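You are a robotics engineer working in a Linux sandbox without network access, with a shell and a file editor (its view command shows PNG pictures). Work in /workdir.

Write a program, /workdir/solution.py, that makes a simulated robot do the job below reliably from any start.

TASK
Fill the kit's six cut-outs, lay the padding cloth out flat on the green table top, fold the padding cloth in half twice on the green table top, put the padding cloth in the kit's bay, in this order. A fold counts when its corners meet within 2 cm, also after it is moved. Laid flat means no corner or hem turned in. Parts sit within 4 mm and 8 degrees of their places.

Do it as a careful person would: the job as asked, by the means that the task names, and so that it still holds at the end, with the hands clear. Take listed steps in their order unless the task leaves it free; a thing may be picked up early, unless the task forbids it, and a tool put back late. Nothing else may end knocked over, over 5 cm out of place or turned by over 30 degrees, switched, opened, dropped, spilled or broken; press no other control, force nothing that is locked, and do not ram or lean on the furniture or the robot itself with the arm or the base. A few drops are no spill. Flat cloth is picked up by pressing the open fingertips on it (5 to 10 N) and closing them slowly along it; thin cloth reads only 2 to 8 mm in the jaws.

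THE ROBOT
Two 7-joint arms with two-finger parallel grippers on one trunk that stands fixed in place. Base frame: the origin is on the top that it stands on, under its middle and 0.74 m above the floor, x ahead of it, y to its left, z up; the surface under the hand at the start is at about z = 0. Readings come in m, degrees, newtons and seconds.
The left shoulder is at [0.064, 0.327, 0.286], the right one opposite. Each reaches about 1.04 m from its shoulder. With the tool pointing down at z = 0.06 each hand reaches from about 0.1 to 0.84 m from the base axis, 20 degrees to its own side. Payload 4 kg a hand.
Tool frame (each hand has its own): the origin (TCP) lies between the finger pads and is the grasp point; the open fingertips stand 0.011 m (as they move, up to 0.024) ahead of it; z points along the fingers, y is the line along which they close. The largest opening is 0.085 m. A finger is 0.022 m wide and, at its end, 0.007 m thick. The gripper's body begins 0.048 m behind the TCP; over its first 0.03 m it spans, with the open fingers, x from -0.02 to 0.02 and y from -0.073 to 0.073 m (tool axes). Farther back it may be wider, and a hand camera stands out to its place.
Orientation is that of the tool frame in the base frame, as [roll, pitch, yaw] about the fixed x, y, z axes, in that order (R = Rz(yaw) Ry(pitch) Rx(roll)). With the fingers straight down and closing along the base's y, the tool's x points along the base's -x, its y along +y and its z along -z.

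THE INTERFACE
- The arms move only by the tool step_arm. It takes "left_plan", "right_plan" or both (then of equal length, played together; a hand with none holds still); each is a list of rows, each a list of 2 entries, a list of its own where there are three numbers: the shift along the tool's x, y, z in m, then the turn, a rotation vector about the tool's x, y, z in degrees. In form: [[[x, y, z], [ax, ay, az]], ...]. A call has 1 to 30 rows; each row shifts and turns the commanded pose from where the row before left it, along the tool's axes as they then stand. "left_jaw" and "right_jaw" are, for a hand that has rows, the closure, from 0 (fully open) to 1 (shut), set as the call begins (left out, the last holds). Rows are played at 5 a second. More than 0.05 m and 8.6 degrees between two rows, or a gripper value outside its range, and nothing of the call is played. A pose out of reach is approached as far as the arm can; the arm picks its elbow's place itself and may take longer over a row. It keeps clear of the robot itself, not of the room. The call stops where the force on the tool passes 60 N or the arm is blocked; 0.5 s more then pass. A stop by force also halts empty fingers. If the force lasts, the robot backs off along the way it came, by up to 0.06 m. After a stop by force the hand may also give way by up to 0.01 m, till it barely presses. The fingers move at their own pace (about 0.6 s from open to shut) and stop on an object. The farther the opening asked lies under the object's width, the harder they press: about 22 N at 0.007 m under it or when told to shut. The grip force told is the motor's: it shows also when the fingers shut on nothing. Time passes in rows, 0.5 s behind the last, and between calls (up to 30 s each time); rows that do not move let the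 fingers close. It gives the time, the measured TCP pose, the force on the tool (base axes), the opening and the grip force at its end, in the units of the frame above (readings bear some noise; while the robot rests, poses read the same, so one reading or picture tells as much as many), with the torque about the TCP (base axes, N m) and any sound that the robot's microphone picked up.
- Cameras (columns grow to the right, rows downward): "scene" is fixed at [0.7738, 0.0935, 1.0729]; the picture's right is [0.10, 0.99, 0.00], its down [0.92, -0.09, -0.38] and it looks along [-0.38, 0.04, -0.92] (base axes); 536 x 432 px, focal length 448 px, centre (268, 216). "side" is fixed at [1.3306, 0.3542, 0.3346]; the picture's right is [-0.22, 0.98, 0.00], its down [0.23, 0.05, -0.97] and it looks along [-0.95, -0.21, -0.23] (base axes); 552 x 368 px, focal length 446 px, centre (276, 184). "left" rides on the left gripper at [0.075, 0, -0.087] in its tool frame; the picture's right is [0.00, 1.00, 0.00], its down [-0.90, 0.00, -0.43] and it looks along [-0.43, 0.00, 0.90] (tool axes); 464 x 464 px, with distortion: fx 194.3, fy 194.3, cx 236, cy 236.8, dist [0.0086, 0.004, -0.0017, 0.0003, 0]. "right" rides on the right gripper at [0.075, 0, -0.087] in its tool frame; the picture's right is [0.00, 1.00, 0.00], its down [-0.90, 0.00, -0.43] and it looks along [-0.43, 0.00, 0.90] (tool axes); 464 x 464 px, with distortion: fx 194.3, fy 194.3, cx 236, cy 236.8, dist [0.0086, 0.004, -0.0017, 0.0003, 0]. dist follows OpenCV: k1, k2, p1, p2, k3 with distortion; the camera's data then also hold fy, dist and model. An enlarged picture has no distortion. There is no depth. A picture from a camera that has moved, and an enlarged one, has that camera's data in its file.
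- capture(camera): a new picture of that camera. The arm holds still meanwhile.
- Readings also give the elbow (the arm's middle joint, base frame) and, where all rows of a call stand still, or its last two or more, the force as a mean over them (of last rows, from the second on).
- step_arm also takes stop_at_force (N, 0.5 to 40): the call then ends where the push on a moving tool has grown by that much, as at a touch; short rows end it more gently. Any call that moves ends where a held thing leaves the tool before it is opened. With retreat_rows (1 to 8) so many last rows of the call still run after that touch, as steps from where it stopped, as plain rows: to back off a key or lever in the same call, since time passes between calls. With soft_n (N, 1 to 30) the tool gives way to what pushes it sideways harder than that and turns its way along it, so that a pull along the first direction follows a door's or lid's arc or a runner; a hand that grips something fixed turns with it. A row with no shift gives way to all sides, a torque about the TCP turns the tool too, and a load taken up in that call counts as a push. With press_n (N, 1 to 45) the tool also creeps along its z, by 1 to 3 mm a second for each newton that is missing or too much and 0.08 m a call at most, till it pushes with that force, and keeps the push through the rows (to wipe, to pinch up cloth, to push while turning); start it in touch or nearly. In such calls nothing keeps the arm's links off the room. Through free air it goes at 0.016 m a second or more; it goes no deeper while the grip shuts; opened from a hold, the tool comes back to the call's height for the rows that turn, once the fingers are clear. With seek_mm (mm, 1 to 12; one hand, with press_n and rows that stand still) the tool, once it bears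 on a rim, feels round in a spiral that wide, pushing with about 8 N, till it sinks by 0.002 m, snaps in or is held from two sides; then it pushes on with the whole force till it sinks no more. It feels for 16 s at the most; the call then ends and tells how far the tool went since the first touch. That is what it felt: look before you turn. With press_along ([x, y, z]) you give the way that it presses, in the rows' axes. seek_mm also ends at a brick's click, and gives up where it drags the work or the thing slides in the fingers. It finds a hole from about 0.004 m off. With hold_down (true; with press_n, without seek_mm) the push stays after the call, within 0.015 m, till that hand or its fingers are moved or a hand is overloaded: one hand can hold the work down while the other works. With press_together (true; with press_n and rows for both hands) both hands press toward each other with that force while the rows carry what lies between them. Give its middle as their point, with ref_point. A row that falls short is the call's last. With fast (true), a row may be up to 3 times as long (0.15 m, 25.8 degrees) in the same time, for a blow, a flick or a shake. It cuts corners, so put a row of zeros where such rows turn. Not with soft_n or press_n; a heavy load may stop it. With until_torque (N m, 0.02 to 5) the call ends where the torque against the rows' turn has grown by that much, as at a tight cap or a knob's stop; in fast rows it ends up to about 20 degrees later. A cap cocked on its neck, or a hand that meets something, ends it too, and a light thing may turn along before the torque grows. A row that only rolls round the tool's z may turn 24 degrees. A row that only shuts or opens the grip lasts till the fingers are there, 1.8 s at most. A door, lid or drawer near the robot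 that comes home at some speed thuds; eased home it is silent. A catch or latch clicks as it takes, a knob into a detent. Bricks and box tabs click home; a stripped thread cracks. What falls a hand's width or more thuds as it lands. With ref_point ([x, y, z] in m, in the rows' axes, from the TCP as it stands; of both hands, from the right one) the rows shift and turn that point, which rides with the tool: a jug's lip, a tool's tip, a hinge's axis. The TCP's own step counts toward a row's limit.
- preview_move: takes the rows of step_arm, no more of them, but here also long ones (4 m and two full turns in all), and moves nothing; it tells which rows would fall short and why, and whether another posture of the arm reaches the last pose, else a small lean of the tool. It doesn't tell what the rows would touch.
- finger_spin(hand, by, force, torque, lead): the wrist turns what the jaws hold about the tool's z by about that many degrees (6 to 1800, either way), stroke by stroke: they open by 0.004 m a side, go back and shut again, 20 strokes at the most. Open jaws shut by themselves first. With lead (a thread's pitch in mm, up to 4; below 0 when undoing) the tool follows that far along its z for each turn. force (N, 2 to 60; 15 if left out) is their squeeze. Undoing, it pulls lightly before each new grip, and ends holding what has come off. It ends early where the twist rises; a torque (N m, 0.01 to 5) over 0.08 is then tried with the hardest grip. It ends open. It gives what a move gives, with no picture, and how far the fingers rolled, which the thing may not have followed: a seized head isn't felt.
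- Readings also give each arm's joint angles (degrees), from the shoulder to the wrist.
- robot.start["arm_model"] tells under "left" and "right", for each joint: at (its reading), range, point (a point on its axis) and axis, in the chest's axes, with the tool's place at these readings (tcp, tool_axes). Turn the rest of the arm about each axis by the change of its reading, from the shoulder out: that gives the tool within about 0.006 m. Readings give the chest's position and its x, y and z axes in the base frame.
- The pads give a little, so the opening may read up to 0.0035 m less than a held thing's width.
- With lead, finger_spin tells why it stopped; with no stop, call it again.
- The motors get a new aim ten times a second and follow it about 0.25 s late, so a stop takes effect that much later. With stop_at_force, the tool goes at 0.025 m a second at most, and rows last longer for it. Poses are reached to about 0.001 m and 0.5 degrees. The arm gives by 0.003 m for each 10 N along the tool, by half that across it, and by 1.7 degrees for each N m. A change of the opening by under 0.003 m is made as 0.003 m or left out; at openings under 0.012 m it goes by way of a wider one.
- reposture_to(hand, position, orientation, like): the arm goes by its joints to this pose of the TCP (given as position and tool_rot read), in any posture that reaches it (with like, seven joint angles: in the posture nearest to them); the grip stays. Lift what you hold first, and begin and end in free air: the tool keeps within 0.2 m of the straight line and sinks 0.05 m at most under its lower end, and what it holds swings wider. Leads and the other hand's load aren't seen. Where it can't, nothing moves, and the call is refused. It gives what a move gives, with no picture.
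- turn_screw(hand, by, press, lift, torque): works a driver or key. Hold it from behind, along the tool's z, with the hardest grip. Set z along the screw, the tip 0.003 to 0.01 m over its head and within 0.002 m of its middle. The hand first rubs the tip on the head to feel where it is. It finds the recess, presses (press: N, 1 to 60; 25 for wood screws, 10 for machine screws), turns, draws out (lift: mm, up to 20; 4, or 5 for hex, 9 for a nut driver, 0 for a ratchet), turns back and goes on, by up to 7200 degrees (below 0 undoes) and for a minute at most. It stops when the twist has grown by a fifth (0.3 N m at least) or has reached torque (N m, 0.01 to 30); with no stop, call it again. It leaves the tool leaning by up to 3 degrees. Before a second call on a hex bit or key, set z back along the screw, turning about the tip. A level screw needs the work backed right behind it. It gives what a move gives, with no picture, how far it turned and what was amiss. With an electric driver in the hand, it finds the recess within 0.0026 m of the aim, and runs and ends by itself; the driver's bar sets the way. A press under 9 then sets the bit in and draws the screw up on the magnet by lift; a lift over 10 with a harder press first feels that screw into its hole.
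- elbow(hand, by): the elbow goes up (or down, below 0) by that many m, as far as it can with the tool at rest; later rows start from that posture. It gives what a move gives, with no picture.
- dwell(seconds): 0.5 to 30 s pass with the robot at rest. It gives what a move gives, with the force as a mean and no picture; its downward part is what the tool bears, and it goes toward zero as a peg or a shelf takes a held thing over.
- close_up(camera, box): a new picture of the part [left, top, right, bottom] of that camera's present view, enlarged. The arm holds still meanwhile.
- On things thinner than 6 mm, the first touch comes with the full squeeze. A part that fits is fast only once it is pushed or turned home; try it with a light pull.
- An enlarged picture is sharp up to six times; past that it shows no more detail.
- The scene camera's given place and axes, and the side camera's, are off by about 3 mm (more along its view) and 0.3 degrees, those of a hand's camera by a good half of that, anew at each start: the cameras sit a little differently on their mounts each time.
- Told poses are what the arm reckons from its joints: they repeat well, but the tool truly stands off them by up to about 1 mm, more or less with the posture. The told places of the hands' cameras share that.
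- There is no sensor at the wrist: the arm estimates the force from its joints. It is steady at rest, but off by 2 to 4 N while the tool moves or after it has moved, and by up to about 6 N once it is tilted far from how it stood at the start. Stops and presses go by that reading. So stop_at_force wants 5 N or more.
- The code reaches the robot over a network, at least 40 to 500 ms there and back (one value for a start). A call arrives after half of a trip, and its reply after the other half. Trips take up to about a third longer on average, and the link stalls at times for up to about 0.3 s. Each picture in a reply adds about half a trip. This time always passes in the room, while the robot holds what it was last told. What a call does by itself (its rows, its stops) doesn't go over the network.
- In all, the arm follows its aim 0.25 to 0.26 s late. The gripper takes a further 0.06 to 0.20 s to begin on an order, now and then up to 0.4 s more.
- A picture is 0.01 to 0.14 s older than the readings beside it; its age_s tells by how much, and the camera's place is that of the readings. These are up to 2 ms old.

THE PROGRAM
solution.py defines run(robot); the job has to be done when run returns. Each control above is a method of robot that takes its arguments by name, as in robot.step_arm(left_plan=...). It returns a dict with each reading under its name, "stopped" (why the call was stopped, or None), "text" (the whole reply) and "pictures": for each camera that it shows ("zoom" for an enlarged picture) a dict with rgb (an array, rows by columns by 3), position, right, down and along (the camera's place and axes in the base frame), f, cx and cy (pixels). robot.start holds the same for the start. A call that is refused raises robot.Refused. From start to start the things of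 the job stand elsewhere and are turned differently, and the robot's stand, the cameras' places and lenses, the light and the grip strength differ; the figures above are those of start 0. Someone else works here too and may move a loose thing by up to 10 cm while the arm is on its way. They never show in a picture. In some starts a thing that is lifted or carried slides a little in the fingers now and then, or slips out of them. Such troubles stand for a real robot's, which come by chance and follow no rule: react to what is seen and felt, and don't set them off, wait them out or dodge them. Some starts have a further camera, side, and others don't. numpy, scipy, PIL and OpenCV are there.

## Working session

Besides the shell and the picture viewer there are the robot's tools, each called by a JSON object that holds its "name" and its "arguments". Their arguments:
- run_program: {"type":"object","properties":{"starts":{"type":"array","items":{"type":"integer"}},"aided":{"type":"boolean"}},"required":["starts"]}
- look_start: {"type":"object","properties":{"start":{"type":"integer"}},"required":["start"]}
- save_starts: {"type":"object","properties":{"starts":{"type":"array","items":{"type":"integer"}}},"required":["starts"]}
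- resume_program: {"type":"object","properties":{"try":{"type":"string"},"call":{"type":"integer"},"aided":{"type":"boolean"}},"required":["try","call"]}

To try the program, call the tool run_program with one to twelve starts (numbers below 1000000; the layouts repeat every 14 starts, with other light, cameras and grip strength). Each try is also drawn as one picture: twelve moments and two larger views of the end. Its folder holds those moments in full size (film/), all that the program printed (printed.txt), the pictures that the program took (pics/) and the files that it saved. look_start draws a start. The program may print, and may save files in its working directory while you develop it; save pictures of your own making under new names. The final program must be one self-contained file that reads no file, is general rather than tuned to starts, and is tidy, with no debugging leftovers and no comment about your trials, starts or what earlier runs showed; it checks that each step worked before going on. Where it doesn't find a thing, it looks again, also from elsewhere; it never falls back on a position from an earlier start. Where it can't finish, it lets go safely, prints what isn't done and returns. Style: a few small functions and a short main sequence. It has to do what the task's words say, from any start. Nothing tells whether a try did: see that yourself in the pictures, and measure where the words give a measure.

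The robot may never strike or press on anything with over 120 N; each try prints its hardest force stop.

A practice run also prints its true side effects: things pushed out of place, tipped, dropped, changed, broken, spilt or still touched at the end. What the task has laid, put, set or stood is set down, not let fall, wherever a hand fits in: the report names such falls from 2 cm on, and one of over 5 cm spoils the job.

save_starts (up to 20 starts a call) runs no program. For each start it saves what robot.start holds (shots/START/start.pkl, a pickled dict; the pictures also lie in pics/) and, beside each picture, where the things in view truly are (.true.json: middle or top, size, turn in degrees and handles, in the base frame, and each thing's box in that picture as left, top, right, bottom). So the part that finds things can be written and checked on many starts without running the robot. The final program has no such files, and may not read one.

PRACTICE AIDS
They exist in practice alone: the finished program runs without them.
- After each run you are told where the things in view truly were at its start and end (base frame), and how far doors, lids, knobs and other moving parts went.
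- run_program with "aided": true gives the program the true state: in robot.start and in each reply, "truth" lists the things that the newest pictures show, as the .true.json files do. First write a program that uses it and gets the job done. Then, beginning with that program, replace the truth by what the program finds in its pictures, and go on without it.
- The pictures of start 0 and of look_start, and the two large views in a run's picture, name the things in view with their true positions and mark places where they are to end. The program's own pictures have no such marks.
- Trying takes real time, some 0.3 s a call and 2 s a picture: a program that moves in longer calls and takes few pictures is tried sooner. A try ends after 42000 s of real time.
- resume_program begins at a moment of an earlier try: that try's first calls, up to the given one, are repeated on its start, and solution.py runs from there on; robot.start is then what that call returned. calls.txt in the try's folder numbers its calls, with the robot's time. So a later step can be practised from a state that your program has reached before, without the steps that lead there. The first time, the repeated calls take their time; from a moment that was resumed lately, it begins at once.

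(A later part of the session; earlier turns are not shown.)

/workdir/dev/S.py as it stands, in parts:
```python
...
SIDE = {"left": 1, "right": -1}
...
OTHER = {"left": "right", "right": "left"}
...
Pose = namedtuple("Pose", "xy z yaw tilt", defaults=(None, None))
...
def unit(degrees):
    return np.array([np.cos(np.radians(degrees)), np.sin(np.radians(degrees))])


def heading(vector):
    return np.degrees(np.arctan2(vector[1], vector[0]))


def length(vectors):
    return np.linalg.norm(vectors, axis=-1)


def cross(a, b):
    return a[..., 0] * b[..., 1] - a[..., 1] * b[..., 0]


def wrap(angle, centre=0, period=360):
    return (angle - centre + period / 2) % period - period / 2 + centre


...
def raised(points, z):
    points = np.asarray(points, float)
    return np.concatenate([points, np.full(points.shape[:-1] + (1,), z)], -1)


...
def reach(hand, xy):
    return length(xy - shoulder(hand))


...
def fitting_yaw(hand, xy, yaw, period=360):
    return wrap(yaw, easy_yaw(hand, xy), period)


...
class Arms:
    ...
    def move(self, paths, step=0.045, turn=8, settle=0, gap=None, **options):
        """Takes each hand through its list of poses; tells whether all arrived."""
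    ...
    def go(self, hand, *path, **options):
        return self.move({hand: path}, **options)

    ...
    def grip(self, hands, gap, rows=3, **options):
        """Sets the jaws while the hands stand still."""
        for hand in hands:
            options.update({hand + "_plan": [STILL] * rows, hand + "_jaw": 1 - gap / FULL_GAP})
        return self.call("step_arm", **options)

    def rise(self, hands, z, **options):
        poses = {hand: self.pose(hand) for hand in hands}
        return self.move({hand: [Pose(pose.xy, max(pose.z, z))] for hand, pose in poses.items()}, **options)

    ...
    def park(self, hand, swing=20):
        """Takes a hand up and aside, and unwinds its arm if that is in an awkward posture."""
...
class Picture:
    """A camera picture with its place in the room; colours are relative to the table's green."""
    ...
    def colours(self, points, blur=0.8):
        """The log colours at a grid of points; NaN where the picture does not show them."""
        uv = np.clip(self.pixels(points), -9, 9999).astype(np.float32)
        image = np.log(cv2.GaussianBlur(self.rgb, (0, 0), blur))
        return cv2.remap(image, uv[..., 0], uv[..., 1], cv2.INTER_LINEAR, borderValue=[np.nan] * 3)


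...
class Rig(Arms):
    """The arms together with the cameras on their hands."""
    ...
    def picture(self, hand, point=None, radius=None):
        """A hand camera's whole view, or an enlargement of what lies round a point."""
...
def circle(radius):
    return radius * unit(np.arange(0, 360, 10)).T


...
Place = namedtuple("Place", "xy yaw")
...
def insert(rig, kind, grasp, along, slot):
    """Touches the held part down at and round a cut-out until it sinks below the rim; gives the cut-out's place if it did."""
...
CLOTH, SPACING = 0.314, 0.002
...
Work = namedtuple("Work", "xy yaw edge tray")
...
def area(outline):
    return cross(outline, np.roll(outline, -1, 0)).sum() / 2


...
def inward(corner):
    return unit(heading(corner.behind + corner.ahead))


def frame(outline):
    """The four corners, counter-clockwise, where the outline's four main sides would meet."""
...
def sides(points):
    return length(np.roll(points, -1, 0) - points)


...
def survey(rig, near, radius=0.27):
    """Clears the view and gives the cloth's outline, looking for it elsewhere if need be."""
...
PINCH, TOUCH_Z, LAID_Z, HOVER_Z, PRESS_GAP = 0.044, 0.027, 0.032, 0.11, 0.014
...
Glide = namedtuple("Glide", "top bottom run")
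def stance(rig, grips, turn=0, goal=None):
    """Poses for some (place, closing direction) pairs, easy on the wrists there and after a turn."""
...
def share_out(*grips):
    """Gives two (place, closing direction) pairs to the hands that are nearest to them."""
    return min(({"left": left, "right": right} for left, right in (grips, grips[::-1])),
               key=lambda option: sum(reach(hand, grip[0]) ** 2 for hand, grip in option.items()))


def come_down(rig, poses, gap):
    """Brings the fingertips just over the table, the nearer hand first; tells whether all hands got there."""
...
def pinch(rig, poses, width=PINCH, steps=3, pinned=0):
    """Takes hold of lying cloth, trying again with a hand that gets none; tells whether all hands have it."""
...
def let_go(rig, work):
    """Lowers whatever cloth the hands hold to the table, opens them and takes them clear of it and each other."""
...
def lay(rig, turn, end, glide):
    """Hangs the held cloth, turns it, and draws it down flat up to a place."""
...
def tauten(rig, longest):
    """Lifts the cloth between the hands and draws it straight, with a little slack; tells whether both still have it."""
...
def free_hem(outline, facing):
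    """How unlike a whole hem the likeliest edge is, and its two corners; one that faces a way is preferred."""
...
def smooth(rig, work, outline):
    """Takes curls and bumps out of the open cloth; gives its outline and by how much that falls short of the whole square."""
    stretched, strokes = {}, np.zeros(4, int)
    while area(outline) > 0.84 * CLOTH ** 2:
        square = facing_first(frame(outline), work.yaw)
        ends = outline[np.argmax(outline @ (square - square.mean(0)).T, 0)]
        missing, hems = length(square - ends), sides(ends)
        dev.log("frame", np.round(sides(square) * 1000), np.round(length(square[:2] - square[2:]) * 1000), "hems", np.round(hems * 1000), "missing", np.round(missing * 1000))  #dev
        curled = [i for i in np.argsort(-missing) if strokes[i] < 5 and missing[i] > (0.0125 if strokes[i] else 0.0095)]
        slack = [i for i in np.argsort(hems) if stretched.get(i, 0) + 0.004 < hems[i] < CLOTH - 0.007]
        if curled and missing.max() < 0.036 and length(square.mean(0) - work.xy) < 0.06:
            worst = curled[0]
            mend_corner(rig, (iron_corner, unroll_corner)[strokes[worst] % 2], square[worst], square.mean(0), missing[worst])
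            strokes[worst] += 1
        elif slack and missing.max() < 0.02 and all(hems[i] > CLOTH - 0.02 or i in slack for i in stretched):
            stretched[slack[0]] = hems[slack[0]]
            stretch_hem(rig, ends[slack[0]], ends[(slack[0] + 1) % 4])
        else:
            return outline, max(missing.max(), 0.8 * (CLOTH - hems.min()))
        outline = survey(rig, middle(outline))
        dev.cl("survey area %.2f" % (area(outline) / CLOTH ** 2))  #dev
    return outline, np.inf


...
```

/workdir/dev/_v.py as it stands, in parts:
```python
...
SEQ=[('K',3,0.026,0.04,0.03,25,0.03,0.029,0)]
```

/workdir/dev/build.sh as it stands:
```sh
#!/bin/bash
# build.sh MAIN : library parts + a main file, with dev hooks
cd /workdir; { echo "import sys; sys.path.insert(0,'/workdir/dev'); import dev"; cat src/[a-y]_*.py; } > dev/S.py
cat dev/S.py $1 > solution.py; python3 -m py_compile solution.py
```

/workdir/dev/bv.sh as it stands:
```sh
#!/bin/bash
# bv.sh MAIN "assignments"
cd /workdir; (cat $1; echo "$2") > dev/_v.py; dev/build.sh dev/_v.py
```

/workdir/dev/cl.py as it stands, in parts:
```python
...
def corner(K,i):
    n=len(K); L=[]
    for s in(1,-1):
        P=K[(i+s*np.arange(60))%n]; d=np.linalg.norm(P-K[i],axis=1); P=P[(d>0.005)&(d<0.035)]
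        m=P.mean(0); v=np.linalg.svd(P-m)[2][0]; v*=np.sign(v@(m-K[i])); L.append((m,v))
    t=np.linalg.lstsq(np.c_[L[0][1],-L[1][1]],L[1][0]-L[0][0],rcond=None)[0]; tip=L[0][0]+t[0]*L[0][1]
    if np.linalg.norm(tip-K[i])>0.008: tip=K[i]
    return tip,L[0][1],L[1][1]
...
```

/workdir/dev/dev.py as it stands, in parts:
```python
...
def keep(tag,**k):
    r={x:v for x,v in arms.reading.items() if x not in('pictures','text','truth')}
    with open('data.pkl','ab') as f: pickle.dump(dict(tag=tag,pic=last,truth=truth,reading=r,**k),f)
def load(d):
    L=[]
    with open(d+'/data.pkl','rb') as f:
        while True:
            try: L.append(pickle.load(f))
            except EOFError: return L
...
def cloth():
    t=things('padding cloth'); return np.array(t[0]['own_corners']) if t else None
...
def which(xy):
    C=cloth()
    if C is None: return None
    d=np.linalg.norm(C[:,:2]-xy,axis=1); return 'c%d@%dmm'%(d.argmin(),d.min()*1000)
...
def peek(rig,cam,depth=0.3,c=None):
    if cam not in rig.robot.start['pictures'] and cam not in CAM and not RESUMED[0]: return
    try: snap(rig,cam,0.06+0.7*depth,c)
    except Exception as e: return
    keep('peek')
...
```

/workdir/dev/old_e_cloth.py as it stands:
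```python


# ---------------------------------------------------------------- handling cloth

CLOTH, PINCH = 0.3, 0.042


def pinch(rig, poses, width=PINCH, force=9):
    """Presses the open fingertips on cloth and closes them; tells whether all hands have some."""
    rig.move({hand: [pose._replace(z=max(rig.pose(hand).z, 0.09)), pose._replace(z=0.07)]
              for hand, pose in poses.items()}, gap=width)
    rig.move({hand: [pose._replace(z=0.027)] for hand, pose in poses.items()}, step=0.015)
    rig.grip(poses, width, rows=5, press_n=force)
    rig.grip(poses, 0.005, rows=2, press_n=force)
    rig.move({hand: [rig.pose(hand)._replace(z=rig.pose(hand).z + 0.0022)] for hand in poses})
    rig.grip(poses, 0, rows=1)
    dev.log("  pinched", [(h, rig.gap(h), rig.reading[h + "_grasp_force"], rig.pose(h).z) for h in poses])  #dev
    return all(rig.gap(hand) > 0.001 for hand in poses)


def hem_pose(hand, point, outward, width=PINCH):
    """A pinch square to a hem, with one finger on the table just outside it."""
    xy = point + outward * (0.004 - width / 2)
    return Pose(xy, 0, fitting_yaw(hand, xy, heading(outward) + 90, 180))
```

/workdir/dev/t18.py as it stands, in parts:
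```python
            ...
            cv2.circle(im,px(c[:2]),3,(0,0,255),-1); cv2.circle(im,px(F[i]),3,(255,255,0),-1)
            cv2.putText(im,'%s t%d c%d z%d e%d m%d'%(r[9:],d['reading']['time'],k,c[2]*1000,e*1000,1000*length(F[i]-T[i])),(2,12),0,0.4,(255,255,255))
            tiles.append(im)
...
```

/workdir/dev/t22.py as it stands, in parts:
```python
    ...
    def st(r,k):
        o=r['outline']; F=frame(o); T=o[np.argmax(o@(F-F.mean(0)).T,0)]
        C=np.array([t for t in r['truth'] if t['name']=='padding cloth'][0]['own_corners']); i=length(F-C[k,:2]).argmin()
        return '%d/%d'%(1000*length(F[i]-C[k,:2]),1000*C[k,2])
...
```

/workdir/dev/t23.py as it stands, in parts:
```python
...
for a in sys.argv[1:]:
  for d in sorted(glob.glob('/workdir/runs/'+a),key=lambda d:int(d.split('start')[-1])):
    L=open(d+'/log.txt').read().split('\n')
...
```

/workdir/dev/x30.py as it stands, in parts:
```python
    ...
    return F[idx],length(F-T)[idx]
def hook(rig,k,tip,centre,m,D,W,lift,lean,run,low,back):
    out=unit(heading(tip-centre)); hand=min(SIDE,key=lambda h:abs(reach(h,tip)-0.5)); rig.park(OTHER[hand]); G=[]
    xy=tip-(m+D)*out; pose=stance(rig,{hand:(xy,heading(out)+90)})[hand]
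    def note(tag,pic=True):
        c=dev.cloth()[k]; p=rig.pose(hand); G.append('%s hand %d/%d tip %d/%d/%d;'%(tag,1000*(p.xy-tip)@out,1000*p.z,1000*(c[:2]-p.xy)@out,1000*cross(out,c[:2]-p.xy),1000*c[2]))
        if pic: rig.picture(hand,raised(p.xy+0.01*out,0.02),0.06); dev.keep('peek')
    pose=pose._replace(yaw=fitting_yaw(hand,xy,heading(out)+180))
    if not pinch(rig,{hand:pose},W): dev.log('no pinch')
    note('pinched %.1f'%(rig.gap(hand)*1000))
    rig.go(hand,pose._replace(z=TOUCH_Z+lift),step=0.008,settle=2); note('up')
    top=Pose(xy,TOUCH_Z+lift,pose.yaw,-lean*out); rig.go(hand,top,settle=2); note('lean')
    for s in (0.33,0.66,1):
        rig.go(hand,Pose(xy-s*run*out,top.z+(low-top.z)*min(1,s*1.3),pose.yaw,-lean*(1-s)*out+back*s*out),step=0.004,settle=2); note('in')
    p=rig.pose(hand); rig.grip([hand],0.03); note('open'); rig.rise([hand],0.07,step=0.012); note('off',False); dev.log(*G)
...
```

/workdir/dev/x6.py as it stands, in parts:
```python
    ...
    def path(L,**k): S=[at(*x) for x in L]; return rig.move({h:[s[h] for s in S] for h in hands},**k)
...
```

{"name": "resume_program", "arguments": {"try": "095_start29", "call": 236, "aided": true}}

```text
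start 29: the program ran to its end; ended at 469 s after 37 calls; force stops 0; side effects: none; picture: runs/096_start29/film.png
truly, at the start (base frame, m): lashing coil middle [0.487, 0.115, 0.013], turned -172.0 degrees; small cam buckle middle [0.365, 0.107, 0.01], turned 15.0 degrees; edge guard middle [0.468, -0.074, 0.018], turned -124.0 degrees; lashing coil middle [0.368, 0.233, 0.013], turned 60.0 degrees; small cam buckle middle [0.398, 0.024, 0.01], turned 176.0 degrees; edge guard middle [0.591, 0.073, 0.018], turned -91.0 degrees; padding cloth middle [0.121, -0.167, 0.022], its own corners [[0.09, -0.264, 0.007], [0.153, -0.201, 0.002], [0.199, -0.129, 0.001], [0.06, -0.129, 0.001]], 19% lying open; green table top top [0.276, 0.163, 0.0], turned 45.0 degrees; kit's bay top [0.54, 0.365, 0.004], turned 45.0 degrees; leaflet middle [0.343, 0.51, 0.133], turned 50.0 degrees; kit tray middle [0.594, 0.311, 0.012], turned 45.0 degrees
truly, at the end (base frame, m): lashing coil middle [0.598, 0.213, 0.029], turned 158.0 degrees; small cam buckle middle [0.649, 0.264, 0.026], turned 45.0 degrees; edge guard middle [0.696, 0.313, 0.034], turned 45.0 degrees; lashing coil middle [0.645, 0.165, 0.029], turned 31.0 degrees; small cam buckle middle [0.697, 0.217, 0.026], turned 45.0 degrees; edge guard middle [0.746, 0.265, 0.034], turned 45.0 degrees; padding cloth middle [0.333, 0.071, 0.003], its own corners [[0.326, -0.142, 0.016], [0.549, 0.072, 0.002], [0.331, 0.287, 0.013], [0.139, 0.063, 0.001]], 95% lying open; green table top top [0.276, 0.163, 0.0], turned 45.0 degrees; kit's bay top [0.54, 0.365, 0.004], turned 45.0 degrees
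```

```bash
cd /workdir; d=$(ls -d runs/* | tail -1); echo $d; grep -v -E "pressed|#" $d/log.txt | cut -c1-500; python3 dev/vw.py 5 240 cloth,peek "$(basename $d)"
```

```text
runs/096_start29
  420 start 4/5/13 7/9/2 3/2/15 20/14/1 hems [289. 298. 297. 310.]
  420 K 3 [0.026 0.04 0.03 25 0.03 0.029 0]
  442   pinched [[right 0.0023 23.7 0.0261 [0.1795 0.0746] 358.6]]
  455 pinched 2.3 hand -40/26 tip 32/0/11; up hand -40/55 tip 32/0/39; lean hand -40/56 tip 37/0/51; in hand -49/43 tip 36/0/34; in hand -61/33 tip 34/0/21; in hand -70/29 tip 33/0/14; open hand -71/29 tip 65/5/4; off hand -70/69 tip 70/11/1;
  469 after 5/4/16 7/8/2 7/3/13 12/14/1 hems [310. 308. 300. 276.]
```

View /workdir/dev/m1.png

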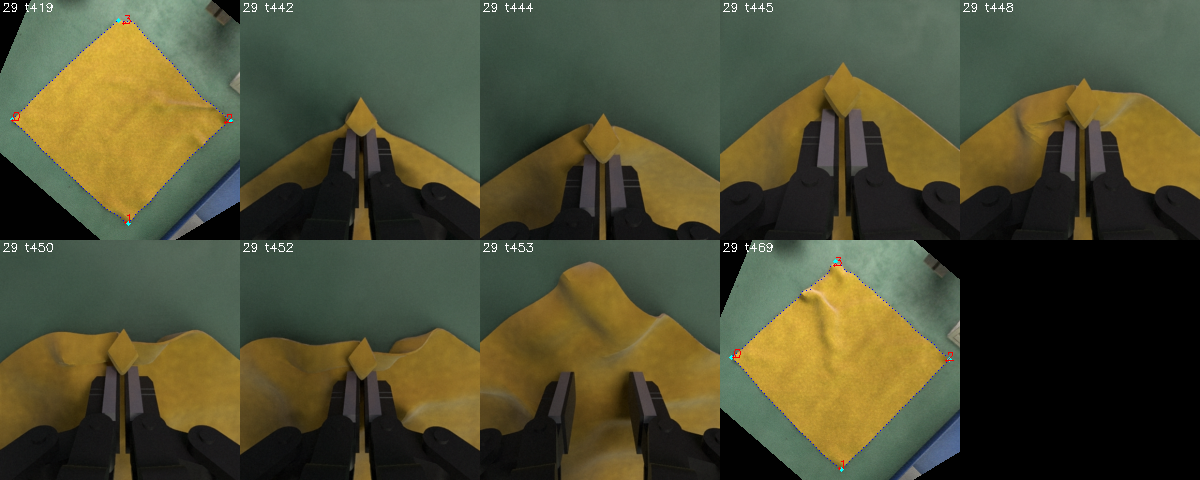

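```bash
cd /workdir; python3 - <<'E'
p='dev/x30.py'; s=open(p).read()
i=s.index('def hook'); j=s.index('def run')
s=s[:i]+'''def hook(rig,k,tip,centre,m,D,W,steps,shut,lift,pull,opn,press):
    out=unit(heading(tip-centre)); hand=min(SIDE,key=lambda h:abs(reach(h,tip)-0.5)); rig.park(OTHER[hand]); G=[]
    xy=tip-(m+D)*out; pose=stance(rig,{hand:(xy,heading(out)+90)})[hand]
    def note(tag,pic=True):
        c=dev.cloth()[k]; p=rig.pose(hand); G.append('%s hand %d/%d tip %d/%d/%d;'%(tag,1000*(p.xy-tip)@out,1000*p.z,1000*(c[:2]-p.xy)@out,1000*cross(out,c[:2]-p.xy),1000*c[2]))
        if pic: rig.picture(hand,raised(p.xy+0.01*out,0.02),0.06); dev.keep('peek')
    pose=pose._replace(yaw=fitting_yaw(hand,xy,heading(out)+180))
    come_down(rig,{hand:pose},W); rig.grip([hand],W,rows=5,press_n=7); note('down')
    for gap in np.linspace(W,shut,steps+1)[1:]:
        rig.grip([hand],gap,rows=2,press_n=7); note('%d'%(gap*1000))
    if lift: rig.go(hand,Pose(xy,rig.pose(hand).z+lift),step=0.008,settle=1); note('up',False)
    if pull: rig.go(hand,Pose(xy+pull*out,rig.pose(hand).z-lift),step=0.005,settle=1); note('pull',False)
    if press: rig.grip([hand],opn,rows=5,press_n=press)
    else: rig.go(hand,Pose(rig.pose(hand).xy,TOUCH_Z+0.006)); rig.grip([hand],opn)
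    note('open'); rig.rise([hand],0.07,step=0.012); note('off',False); dev.log(*G)
'''+s[j:]
open(p,'w').write(s)
E
dev/bv.sh dev/x30.py "SEQ=[('K',3,0.024,0.04,4,0.008,0,0.008,0.04,3)]"
cat > dev/lastlog.sh <<'E'
cd /workdir; for d in $(ls -d runs/* | tail -${1:-1}); do echo $d; grep -v -E "pressed|#|pinched \[" $d/log.txt | cut -c1-${2:-420}; done
E
chmod +x dev/lastlog.sh
```

```text
(no output)
```

{"name": "resume_program", "arguments": {"try": "095_start29", "call": 236, "aided": true}}

```text
start 29: the program ran to its end; ended at 460 s after 31 calls; force stops 0; side effects: none; picture: runs/097_start29/film.png
truly, at the start (base frame, m): lashing coil middle [0.487, 0.115, 0.013], turned -172.0 degrees; small cam buckle middle [0.365, 0.107, 0.01], turned 15.0 degrees; edge guard middle [0.468, -0.074, 0.018], turned -124.0 degrees; lashing coil middle [0.368, 0.233, 0.013], turned 60.0 degrees; small cam buckle middle [0.398, 0.024, 0.01], turned 176.0 degrees; edge guard middle [0.591, 0.073, 0.018], turned -91.0 degrees; padding cloth middle [0.121, -0.167, 0.022], its own corners [[0.09, -0.264, 0.007], [0.153, -0.201, 0.002], [0.199, -0.129, 0.001], [0.06, -0.129, 0.001]], 19% lying open; green table top top [0.276, 0.163, 0.0], turned 45.0 degrees; kit's bay top [0.54, 0.365, 0.004], turned 45.0 degrees; leaflet middle [0.343, 0.51, 0.133], turned 50.0 degrees; kit tray middle [0.594, 0.311, 0.012], turned 45.0 degrees
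truly, at the end (base frame, m): lashing coil middle [0.598, 0.213, 0.029], turned 158.0 degrees; small cam buckle middle [0.649, 0.264, 0.026], turned 45.0 degrees; edge guard middle [0.696, 0.313, 0.034], turned 45.0 degrees; lashing coil middle [0.645, 0.165, 0.029], turned 31.0 degrees; small cam buckle middle [0.697, 0.217, 0.026], turned 45.0 degrees; edge guard middle [0.746, 0.265, 0.034], turned 45.0 degrees; padding cloth middle [0.342, 0.072, 0.002], its own corners [[0.336, -0.142, 0.016], [0.558, 0.071, 0.002], [0.344, 0.288, 0.014], [0.133, 0.073, 0.001]], 96% lying open; green table top top [0.276, 0.163, 0.0], turned 45.0 degrees; kit's bay top [0.54, 0.365, 0.004], turned 45.0 degrees
```

```bash
cd /workdir; dev/lastlog.sh; python3 dev/vw.py 8 150 cloth,peek "$(ls runs | tail -1)"
```

```text
runs/097_start29
  420 start 4/5/13 7/8/2 3/2/15 20/15/1 hems [310. 291. 300. 296.]
  420 K 3 [0.024 0.04 4 0.008 0 0.008 0.04 3]
  447 down hand -40/24 tip 19/1/1; 32 hand -39/25 tip 18/2/1; 24 hand -40/25 tip 27/4/3; 16 hand -39/26 tip 27/3/9; 8 hand -39/26 tip 28/0/10; pull hand -32/26 tip 28/1/10; open hand -31/24 tip 35/0/1; off hand -30/69 tip 36/2/1;
  460 after 5/3/16 6/7/2 6/2/14 3/7/1 hems [308. 307. 303. 293.]
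```

View /workdir/dev/m1.png

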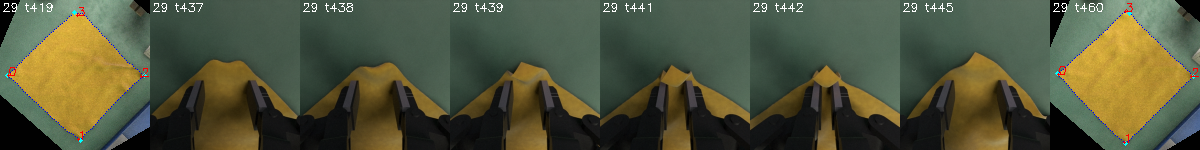

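```bash
cd /workdir; dev/bv.sh dev/x30.py "A=(0.024,0.04,3,0.014,0,0.005,0.046,3); SEQ=[('K',1)+A,('K',1)+A,('K',3)+A,('K',0)+A]"; grep CLOTH runs/095_start38/log.txt | cut -c1-200
```

```text
  310 CLOTH calls 179 [[0.3461 0.079 ] 45 [[ 0.4823 -0.1208] 135] [[0.594 0.312] 45]]
```

{"name": "resume_program", "arguments": {"try": "095_start38", "call": 278, "aided": true}}

```text
start 38: the program ran to its end; ended at 664 s after 94 calls; force stops 0; side effects: none; picture: runs/098_start38/film.png
truly, at the start (base frame, m): lashing coil middle [0.393, 0.048, 0.013], turned -27.0 degrees; small cam buckle middle [0.545, 0.123, 0.01], turned 92.0 degrees; edge guard middle [0.252, -0.107, 0.018], turned -47.0 degrees; lashing coil middle [0.171, 0.151, 0.013], turned -49.0 degrees; small cam buckle middle [0.336, 0.121, 0.01], turned -166.0 degrees; edge guard middle [0.43, 0.223, 0.018], turned -177.0 degrees; padding cloth middle [0.153, -0.123, 0.023], its own corners [[0.11, -0.205, 0.009], [0.194, -0.164, 0.001], [0.25, -0.079, 0.03], [0.088, -0.075, 0.003]], 22% lying open; green table top top [0.276, 0.163, 0.0], turned 45.0 degrees; kit's bay top [0.54, 0.365, 0.004], turned 45.0 degrees; leaflet middle [0.359, 0.525, 0.133], turned 47.0 degrees; kit tray middle [0.594, 0.311, 0.012], turned 45.0 degrees
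truly, at the end (base frame, m): lashing coil middle [0.647, 0.166, 0.029], turned -41.0 degrees; small cam buckle middle [0.648, 0.265, 0.026], turned 45.0 degrees; edge guard middle [0.698, 0.312, 0.034], turned 45.0 degrees; lashing coil middle [0.599, 0.213, 0.029], turned -50.0 degrees; small cam buckle middle [0.698, 0.216, 0.026], turned 45.0 degrees; edge guard middle [0.746, 0.264, 0.034], turned 45.0 degrees; padding cloth middle [0.351, 0.104, 0.002], its own corners [[0.344, 0.326, 0.006], [0.53, 0.125, 0.001], [0.357, -0.123, 0.001], [0.144, 0.106, 0.015]], 95% lying open; green table top top [0.276, 0.163, 0.0], turned 45.0 degrees; kit's bay top [0.54, 0.365, 0.004], turned 45.0 degrees
```

```bash
cd /workdir; dev/lastlog.sh; python3 dev/vw.py 6 150 cloth,peek "$(ls runs | tail -1)"
```

```text
runs/098_start38
  531 start 15/4/1 40/26/1 5/7/1 10/9/14 hems [272. 283. 316. 311.]
  531 K 1 [0.024 0.04 3 0.014 0 0.005 0.046 3]
  549 down hand -49/24 tip 13/24/1; 31 hand -49/26 tip 15/22/1; 22 hand -49/26 tip 15/21/1; 14 hand -49/26 tip 13/21/1; pull hand -46/26 tip 13/22/1; open hand -46/24 tip 13/23/1; off hand -46/69 tip 17/22/1;
  559 after 5/4/1 36/22/1 4/5/1 10/6/14 hems [305. 270. 302. 317.]
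  559 K 1 [0.024 0.04 3 0.014 0 0.005 0.046 3]
  575 down hand -45/24 tip 11/18/1; 31 hand -44/25 tip 11/16/1; 22 hand -44/26 tip 18/16/1; 14 hand -44/26 tip 20/15/1; pull hand -41/26 tip 20/16/1; open hand -42/24 tip 13/13/1; off hand -42/69 tip 14/13/1;
  587 after 6/5/1 36/20/1 4/5/1 9/6/14 hems [306. 272. 306. 318.]
  587 K 3 [0.024 0.04 3 0.014 0 0.005 0.046 3]
  613 down hand -29/24 tip 22/-4/10; 31 hand -29/25 tip 19/-4/12; 22 hand -29/25 tip 26/-2/9; 14 hand -30/25 tip 26/-4/9; pull hand -25/25 tip 25/-2/9; open hand -24/23 tip 24/-7/13; off hand -24/68 tip 23/-6/15;
  625 after 5/8/1 39/27/1 3/3/1 5/8/15 hems [317. 282. 303. 313.]
  625 K 0 [0.024 0.04 3 0.014 0 0.005 0.046 3]
  651 down hand -31/24 tip 26/-2/1; 31 hand -30/24 tip 27/0/6; 22 hand -30/25 tip 27/4/14; 14 hand -30/25 tip 26/7/15; pull hand -28/25 tip 26/8/14; open hand -27/23 tip 29/0/2; off hand -28/68 tip 27/0/6;
  664 after 4/2/6 38/23/1 4/5/1 7/8/15 hems [314. 285. 304. 318.]
```

View /workdir/dev/m1.png

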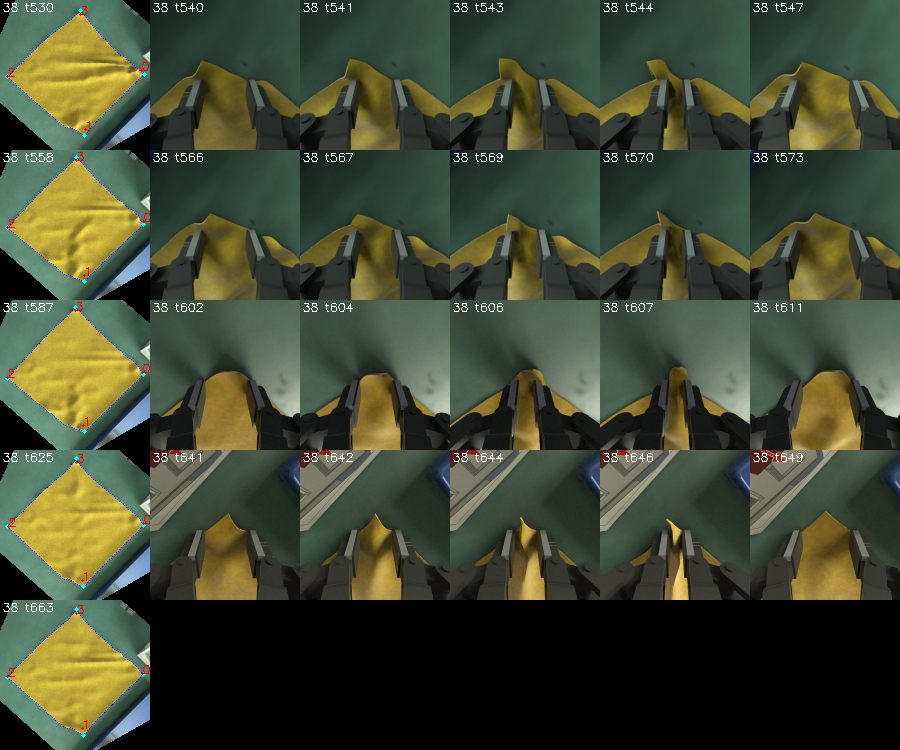

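```bash
cd /workdir; cat > dev/t24.py <<'E'
import sys,glob; sys.path.insert(0,'/workdir/dev')
from S import *
# corner zooms at SURVEYs
tiles=[]; S_=120
for a in sys.argv[2:]:
  for d0 in sorted(glob.glob('/workdir/runs/'+a),key=lambda d:int(d.split('start')[-1])):
    times={int(l.split()[0]) for l in open(d0+'/log.txt') if 'SURVEY' in l or sys.argv[1]=='all' and ('survey area' in l or 'after' in l)}
    for d in dev.load(d0):
        if d['tag']!='cloth' or d['outline'] is None or area(d['outline'])<0.85*CLOTH**2 or round(d['reading']['time']) not in times: continue
        t=[t for t in d['truth'] if t['name']=='padding cloth'][0]; C=np.array(t['own_corners'])
        p=Picture(d['pic'],1.0); F=frame(d['outline']); T=d['outline'][np.argmax(d['outline']@(F-F.mean(0)).T,0)]
        for k,c in enumerate(C):
            i=length(F-c[:2]).argmin(); e=length(F[i]-c[:2])
            if e<0.017: continue
            out=unit(heading(F[i]-F.mean(0))); g=np.linspace(-0.05,0.05,S_); ctr=F[i]-0.035*out
            X=ctr+g[None,:,None]*unit(heading(out)-90)-g[:,None,None]*out
            im=np.nan_to_num(np.exp(p.colours(raised(X,0.003),0.5))); im=np.clip((im/np.percentile(im[...,0],95))**1.5*245,0,255).astype(np.uint8)[...,::-1].copy()
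            px=lambda q:(int(S_/2+(q-ctr)@unit(heading(out)-90)*S_/0.1),int(S_/2-(q-ctr)@out*S_/0.1))
            cv2.circle(im,px(c[:2]),2,(0,0,255),-1); cv2.circle(im,px(F[i]),2,(255,255,0),-1)
            cv2.putText(im,'%s t%d c%d z%d'%(d0.split('start')[-1],d['reading']['time'],k,c[2]*1000),(1,S_-4),0,0.36,(0,0,0))
            tiles.append(im)
n=12; tiles=tiles[:72]; tiles+=[np.zeros_like(tiles[0])]*(-len(tiles)%n)
cv2.imwrite('dev/m1.png',np.vstack([np.hstack(tiles[i:i+n]) for i in range(0,len(tiles),n)]))
E
python3 dev/t24.py S '095_*'
```

```text
(no output)
```

View /workdir/dev/m1.png

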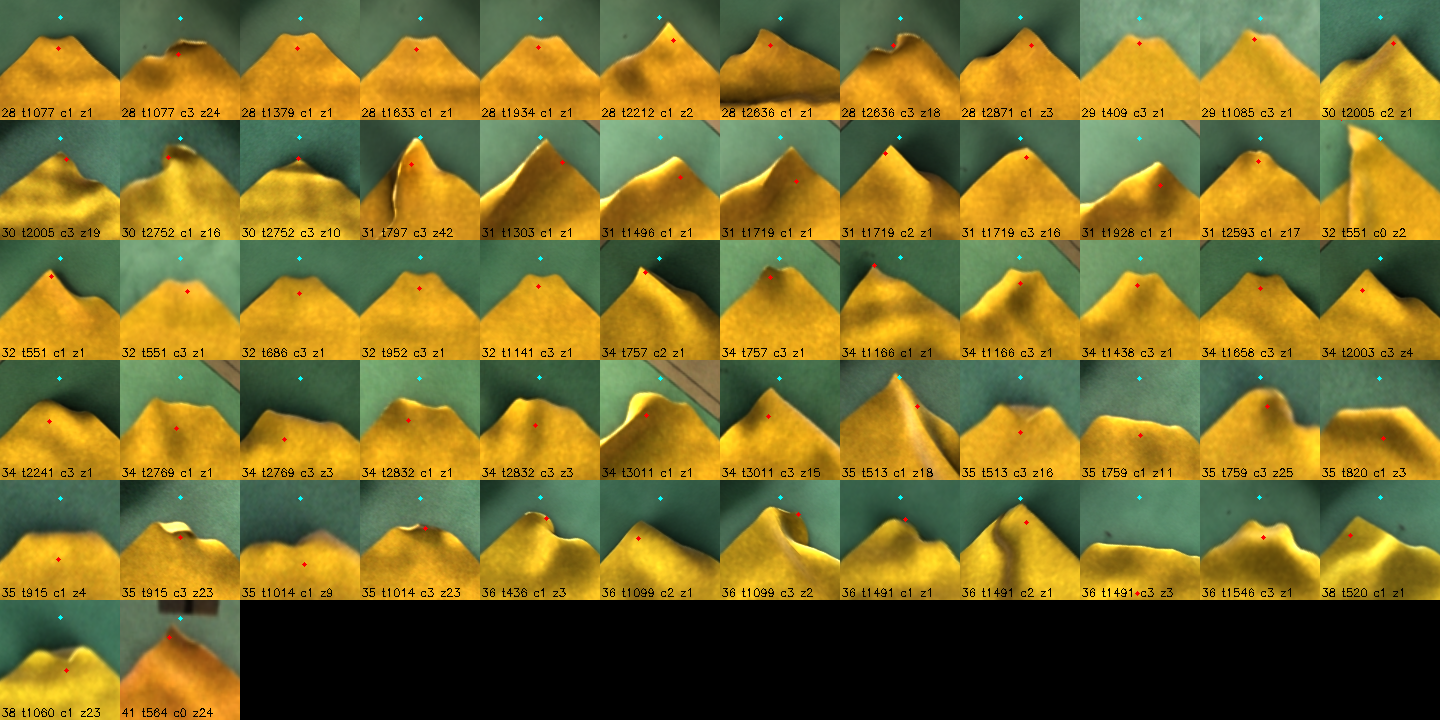

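```bash
cd /workdir; ls -la --time-style=+%d_%H:%M dev/x*.py | awk '{print $6,$7}' | sort | tr '\n' ' '; echo; grep -n "inward\|GRIP\|INSET" dev/x1[0-9].py dev/x2[3-8].py dev/x[3-9].py dev/old_e_cloth.py | cut -c1-230 | head -30
```

```text
01_12:23 dev/x1.py 01_13:02 dev/x3.py 01_13:33 dev/x2.py 01_14:11 dev/x4.py 01_14:15 dev/x5.py 01_14:41 dev/x6.py 01_15:24 dev/x8.py 01_17:15 dev/x9.py 01_18:24 dev/x10.py 01_18:40 dev/x11.py 01_20:34 dev/x12.py 01_20:48 dev/x7.py 01_22:26 dev/x13.py 01_22:26 dev/xm.py 01_22:38 dev/x14.py 01_22:56 dev/x15.py 01_23:17 dev/x17.py 02_00:19 dev/x16.py 02_00:30 dev/x18.py 02_01:01 dev/x20.py 02_01:07 dev/x19.py 02_01:11 dev/x21.py 02_01:15 dev/x22.py 02_01:40 dev/x23.py 02_02:01 dev/x0.py 02_02:19 dev/x24.py 02_02:30 dev/x25.py 02_03:25 dev/x26.py 02_03:40 dev/x27.py 02_04:38 dev/x28.py 02_05:40 dev/x29.py 02_21:27 dev/x30.py 
dev/x18.py:30:    fold2(rig,work,facing_first(F,180),INSETS,end,WIDTH,STEPS)
dev/x19.py:11:    poses = stance(rig, {hand: (centre + SIDE[hand] * (0.08 - inset) * unit(line), line + 90) for hand, inset in INSETS.items()}, turn, edge.xy)
dev/x19.py:14:    come_down(rig,poses,WIDTH); dev.log(INSETS,WIDTH,STEPS,FORCE)
dev/x24.py:5:    points=facing_first(frame(survey(rig,edge.xy+0.15*unit(135),0.17)),135); dev.cl('before'); dev.log(INSET,SHARE,WIDTH,FORCE)
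dev/x24.py:8:    xy, wall = a+(b-a)*SHARE - INSET * unit(facing), tray.xy + turned((-0.115, BAY.mean(0)[1]), tray.yaw)
```

```bash
cd /workdir; cat dev/x7.py dev/x10.py dev/x11.py dev/x12.py dev/x25.py | cut -c1-190 | head -90; grep -n "0.017\|diag" dev/old_e_cloth.py | cut -c1-200 | head
```

```text
def parts(rig,tray):
    calibrate(rig,tray)
    for kind in KINDS:
        for rows in (ROWS,ROWS[::-1]):
            dev.log('FILL',kind.name,rows[0])
            try: tray=fill(rig,tray,kind,rows)
            except Failed as e: dev.log('FAILED',e); rig.grip(SIDE,0.06); rig.park('left'); rig.park('right')
    return tray
def run(robot):
    rig=Rig(robot); dev.RESUMED[0]=robot.start['time']>1; rig.park('right'); rig.park('left')
    V=int(abs(robot.start['right_position'][2])*1e4)
    try:
        tray=find_tray(rig); dev.YAW[0]=wrap(tray.yaw,10,90)
        if not dev.RESUMED[0]: tray=parts(rig,tray)
        rig.park('left'); dev.log('CLOTH calls',dev.N,'real',dev.time.time()-dev.T0)
        work=work_place(rig,tray); dev.log('work',work[:2],'variant',V%2)
        F=spread(rig,work); dev.log('FLAT calls',dev.N); dev.cl('FLAT')
        def meas(tag,near,r):
            o=survey(rig,near,r); F=frame(o); dev.cl(tag); dev.result(tag); R=cv2.minAreaRect(np.float32(o)*1000)
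            dev.log('frame',np.round(sides(F)*1000),'rect',np.round(R[1]),'missing',[round(1000*length(o-q).min()) for q in F],'calls',dev.N)
            if max(R[1])>(340 if tag=='fold1' else 190) or min(R[1])>190: raise Failed('bad '+tag)
            return F
        fold(rig,work,F,work.yaw,1); F=meas('fold1',F.mean(0)+0.02*unit(work.yaw),0.24)
        fold(rig,work,F,work.yaw+90,2); F=meas('fold2',F.mean(0)+0.02*unit(work.yaw+90),0.2)
        pack(rig,work,F,work.yaw+90,V%2); F=meas('bay',tray.xy+turned(BAY.mean(0),tray.yaw),0.2); rig.park('left')
    except Failed as e: dev.log('FAILED',e)
    dev.log('real',dev.time.time()-dev.T0)

def side(rig,r=0.2,c=None):
    dev.snap(rig,'side',r,c); dev.keep('peek')
def v_lay(rig,work,o,way,lean,half=0.09):
    a,b,c,d=facing_first(frame(o),way); e=unit(heading(b-a)); f=unit(heading(e)-90); m=(a+b)/2-0.051*f
    sg=1 if abs(wrap(way-work.yaw))<90 else -1
    P=stance(rig,{h:(m+SIDE[h]*sg*half*e,heading(f)) for h in SIDE})
    dev.log('pinch',pinch(rig,P,0.048,7))
    W=unit(way); u0=work.xy-(CLOTH/2+0.02)*W; turn=wrap(way-heading(f))
    held={h:rig.pose(h) for h in SIDE}; centre=np.mean([p.xy for p in held.values()],0)
    def through(stops,tilt=None,**k):
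        return rig.move({h:[Pose(xy+turned(p.xy-centre,turn*s),z,p.yaw+turn*s,tilt) for xy,z,s in stops] for h,p in held.items()},**k)
    top=0.29
    through([(centre+(u0-centre)*s,top*hh,s) for s,hh in ((0.02,0.3),(0.2,0.6),(0.4,0.9),(0.6,1),(1,1))],step=0.025,settle=5); dev.cl('hang')
    through([(u0+x*W,z,1) for x,z in ((0.03,0.255),(0.1,0.195),(0.16,0.135))],step=0.02)
    k=0.0235*np.sin(np.radians(lean))
    through([(u0+(0.225-k)*W,0.07,1)],-lean*W,step=0.02,settle=2); dev.cl('drawn'); side(rig)
    through([(u0+(0.245-k)*W,0.03,1)],-lean*W,step=0.01,settle=1); dev.cl('down'); side(rig)
    through([(u0+0.245*W,0.028,1)],0*W,step=0.01,settle=1); dev.cl('upright')
    rig.grip(SIDE,0,rows=3,press_n=4)
    rig.move({h:[Pose(rig.pose(h).xy+0.03*W,rig.pose(h).z)] for h in SIDE},step=0.011,gap=0.052,press_n=4,settle=1); dev.cl('ironed'); side(rig)
    rig.rise(SIDE,HOVER_Z,step=0.02); dev.cl('risen')
def hem_stretch(rig,a,b,by):
    e=unit(heading(b-a)); n=unit(heading(e)+90); ends=[(a+0.014*e+0.018*n,-e),(b-0.014*e+0.018*n,e)]
    right,left=min((ends,ends[::-1]),key=lambda p:max(reach('right',p[0][0]),reach('left',p[1][0]))+0.5*(p[0][0][1]-p[1][0][1]))
    G={'left':left,'right':right}; P=stance(rig,{h:(G[h][0],heading(e)) for h in G})
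    if come_down(rig,P,0):
        rig.grip(SIDE,0,rows=4,press_n=4); dev.cl('pressed')
        rig.move({h:[Pose(P[h].xy+by/2*G[h][1],rig.pose(h).z)] for h in P},step=0.005,press_n=4,settle=1); dev.cl('pulled %.0f'%(by*1000))
    rig.rise(SIDE,HOVER_Z,step=0.02); dev.cl('risen')
def tips(o):
    F=frame(o); return np.array([o[np.argmax(o@unit(heading(q-F.mean(0))))] for q in F])
def run(robot):
    rig=Rig(robot); dev.RESUMED[0]=True; rig.park('right'); rig.park('left'); dev.snap(rig,'side')
    work=Place(np.array([0.35,0.06]),45)
    for way,lean in ((225,35),(45,20)):
        o=survey(rig,work.xy); dev.cl('start')
        if area(o)<0.07: return
        v_lay(rig,work,o,way,lean)
    for k in range(2):
        o=survey(rig,work.xy); T=tips(o); S=sides(T); i=S.argmin(); dev.log('sides',S*1000,i)
        hem_stretch(rig,T[i],T[(i+1)%4],0.312-S[i]+0.008)
    o=survey(rig,work.xy); dev.cl('end')

def side(rig,r=0.14,c=None):
    dev.snap(rig,'side',r,c); dev.keep('peek')
def hem_stretch(rig,a,b,by):
    e=unit(heading(b-a)); n=unit(heading(e)+90); ends=[(a+0.011*e+0.014*n,-e),(b-0.011*e+0.014*n,e)]
    right,left=min((ends,ends[::-1]),key=lambda p:max(reach('right',p[0][0]),reach('left',p[1][0]))+0.5*(p[0][0][1]-p[1][0][1]))
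    G={'left':left,'right':right}; P=stance(rig,{h:(G[h][0],heading(e)) for h in G})
    if come_down(rig,P,0):
        rig.grip(SIDE,0,rows=4,press_n=4); dev.cl('pressed')
        rig.move({h:[Pose(P[h].xy+by/2*G[h][1],rig.pose(h).z)] for h in P},step=0.003,press_n=4,settle=2); dev.cl('pulled %.0f'%(by*1000))
    rig.rise(SIDE,0.05,step=0.01); dev.cl('risen')
def tips(o):
    F=frame(o); return np.array([o[np.argmax(o@unit(heading(q-F.mean(0))))] for q in F])
def slow_pinch(rig,P,w=0.047,F=7):
    come_down(rig,P,w); rig.grip(P,w,rows=5,press_n=F)
    for g in np.arange(w-0.007,0.004,-0.007): rig.grip(P,g,rows=2,press_n=F)
    rig.move({h:[rig.pose(h)._replace(z=rig.pose(h).z+0.0022)] for h in P}); rig.grip(P,0,rows=1)
    dev.log('pinched',[(rig.gap(h),rig.reading[h+'_grasp_force']) for h in P]); dev.cl('pinched')
def lay2(rig,hands,turn,end,depth,floor=0.0,over=0.0):
```

```bash
cd /workdir; cat > dev/x31.py <<'E'

def state(rig,tag):
    o=survey(rig,WORK.xy); F=frame(o); T=o[np.argmax(o@(F-F.mean(0)).T,0)]; C=dev.cloth(); idx=[length(F-c[:2]).argmin() for c in C]
    dev.log(tag,'%.2f'%(area(o)/CLOTH**2),' '.join('%d/%d/%d'%(1000*length(F[i]-c[:2]),1000*length(F[i]-T[i]),1000*c[2]) for i,c in zip(idx,C)),'hems',np.round(sides(T)*1000))
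    return o
def lay_diag(rig, work, first, second, D, W, span, pull):
    grips = share_out(*[(corner.tip + D * inward(corner), heading(inward(corner)) + 90) for corner in (first, second)])
    facing = heading(second.tip - first.tip) - 90
    turn = wrap(work.yaw + 90 - heading(grips["left"][0] - grips["right"][0]))
    way = work.yaw + 180 * (abs(wrap(facing + turn - work.yaw)) > 90)
    dev.log("hem", dev.which(first.tip), dev.which(second.tip), "way", way, "turn", round(turn))
    end = Place(work.xy + (CLOTH / 2 - 0.71*D-0.005) * unit(way), way)
    if pinch(rig, stance(rig, grips, turn, work.xy), W) and tauten(rig, span) and lay(rig, turn, end, Glide(0.305, 0.245, 0.12)):
        dev.peek(rig,'side',0.2)
        rig.grip(SIDE, 0, rows=4, press_n=3)
        wider = {hand: [Pose(rig.pose(hand).xy + pull * SIDE[hand] * unit(work.yaw + 90)+0.005*unit(way), rig.pose(hand).z)] for hand in SIDE}
        rig.move(wider, step=0.003, gap=0.05, press_n=3,settle=2)
        rig.rise(SIDE, HOVER_Z, step=0.02)
    let_go(rig,work)
def run(robot):
    rig=Rig(robot); dev.RESUMED[0]=True; dev.YAW[0]=45
    o=state(rig,'start')
    for facing,*a in SEQ:
        cost,first,second=free_hem(o,8*unit(facing)); dev.log(facing,a,cost)
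        lay_diag(rig,WORK,first,second,*a)
        o=state(rig,'after')
tray=Place(np.array([0.594,0.311]),45); edge=Place(np.array([0.4843,-0.1228]),135); WORK=Work(np.array([0.3461,0.079]),45,edge,tray)
E
dev/bv.sh dev/x31.py "A=(0.034,0.04,0.262,0.012); SEQ=[(135,)+A,(225,)+A,(45,)+A]"
```

```text
(no output)
```

{"name": "resume_program", "arguments": {"try": "095_start29", "call": 236, "aided": true}}

```text
start 29: the program ran to its end; ended at 625 s after 112 calls; force stops 0; side effects: none; picture: runs/099_start29/film.png
truly, at the start (base frame, m): lashing coil middle [0.487, 0.115, 0.013], turned -172.0 degrees; small cam buckle middle [0.365, 0.107, 0.01], turned 15.0 degrees; edge guard middle [0.468, -0.074, 0.018], turned -124.0 degrees; lashing coil middle [0.368, 0.233, 0.013], turned 60.0 degrees; small cam buckle middle [0.398, 0.024, 0.01], turned 176.0 degrees; edge guard middle [0.591, 0.073, 0.018], turned -91.0 degrees; padding cloth middle [0.121, -0.167, 0.022], its own corners [[0.09, -0.264, 0.007], [0.153, -0.201, 0.002], [0.199, -0.129, 0.001], [0.06, -0.129, 0.001]], 19% lying open; green table top top [0.276, 0.163, 0.0], turned 45.0 degrees; kit's bay top [0.54, 0.365, 0.004], turned 45.0 degrees; leaflet middle [0.343, 0.51, 0.133], turned 50.0 degrees; kit tray middle [0.594, 0.311, 0.012], turned 45.0 degrees
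truly, at the end (base frame, m): lashing coil middle [0.598, 0.213, 0.029], turned 158.0 degrees; small cam buckle middle [0.649, 0.264, 0.026], turned 45.0 degrees; edge guard middle [0.696, 0.313, 0.034], turned 45.0 degrees; lashing coil middle [0.645, 0.165, 0.029], turned 31.0 degrees; small cam buckle middle [0.697, 0.217, 0.026], turned 45.0 degrees; edge guard middle [0.746, 0.265, 0.034], turned 45.0 degrees; padding cloth middle [0.35, 0.09, 0.002], its own corners [[0.561, 0.084, 0.019], [0.361, 0.308, 0.001], [0.128, 0.103, 0.004], [0.346, -0.116, 0.001]], 96% lying open; green table top top [0.276, 0.163, 0.0], turned 45.0 degrees; kit's bay top [0.54, 0.365, 0.004], turned 45.0 degrees
```

```bash
cd /workdir; dev/lastlog.sh; python3 dev/vw.py 5 260 cloth,peek "$(ls runs | tail -1)"
```

```text
runs/099_start29
  420 start 0.95 4/4/13 7/8/2 3/2/15 20/15/1 hems [309. 291. 298. 297.]
  420 135 [0.034 0.04 0.262 0.012] -1.549
  420 hem c2@10mm c3@12mm way 225 turn 88
  425    short right 0.2295 [0.1847 0.0729 0.2351] 196.8 at [  0.388   -0.026    0.2748 191.4     -0.0593   0.2941] [35 21.3 -11.2 86.7 4.5 72.7 -35.5]
  446    stopped: stopped in row 1 (right hand): the held thing left the tool; the commanded pose is now the measured one
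  458   span 0.2585
  465   gaps [0.0032 0.002]
  493 after 0.90 8/4/14 7/8/2 17/9/3 16/8/1 hems [285. 313. 297. 296.]
  493 225 [0.034 0.04 0.262 0.012] -2.266
  493 hem c2@8mm c3@16mm way 225 turn 4
  522   span 0.246
  528   gaps [0.0032 0.002]
  556 after 0.87 9/6/14 7/8/1 18/8/4 12/2/1 hems [266. 313. 295. 290.]
  556 45 [0.034 0.04 0.262 0.012] -2.717
  556 hem c0@5mm c1@2mm way 45 turn 3
  592   span 0.2599
  600   gaps [0.0023 0.0023]
  625 after 0.95 7/4/19 2/2/1 3/2/4 9/13/1 hems [304. 301. 305. 299.]
```

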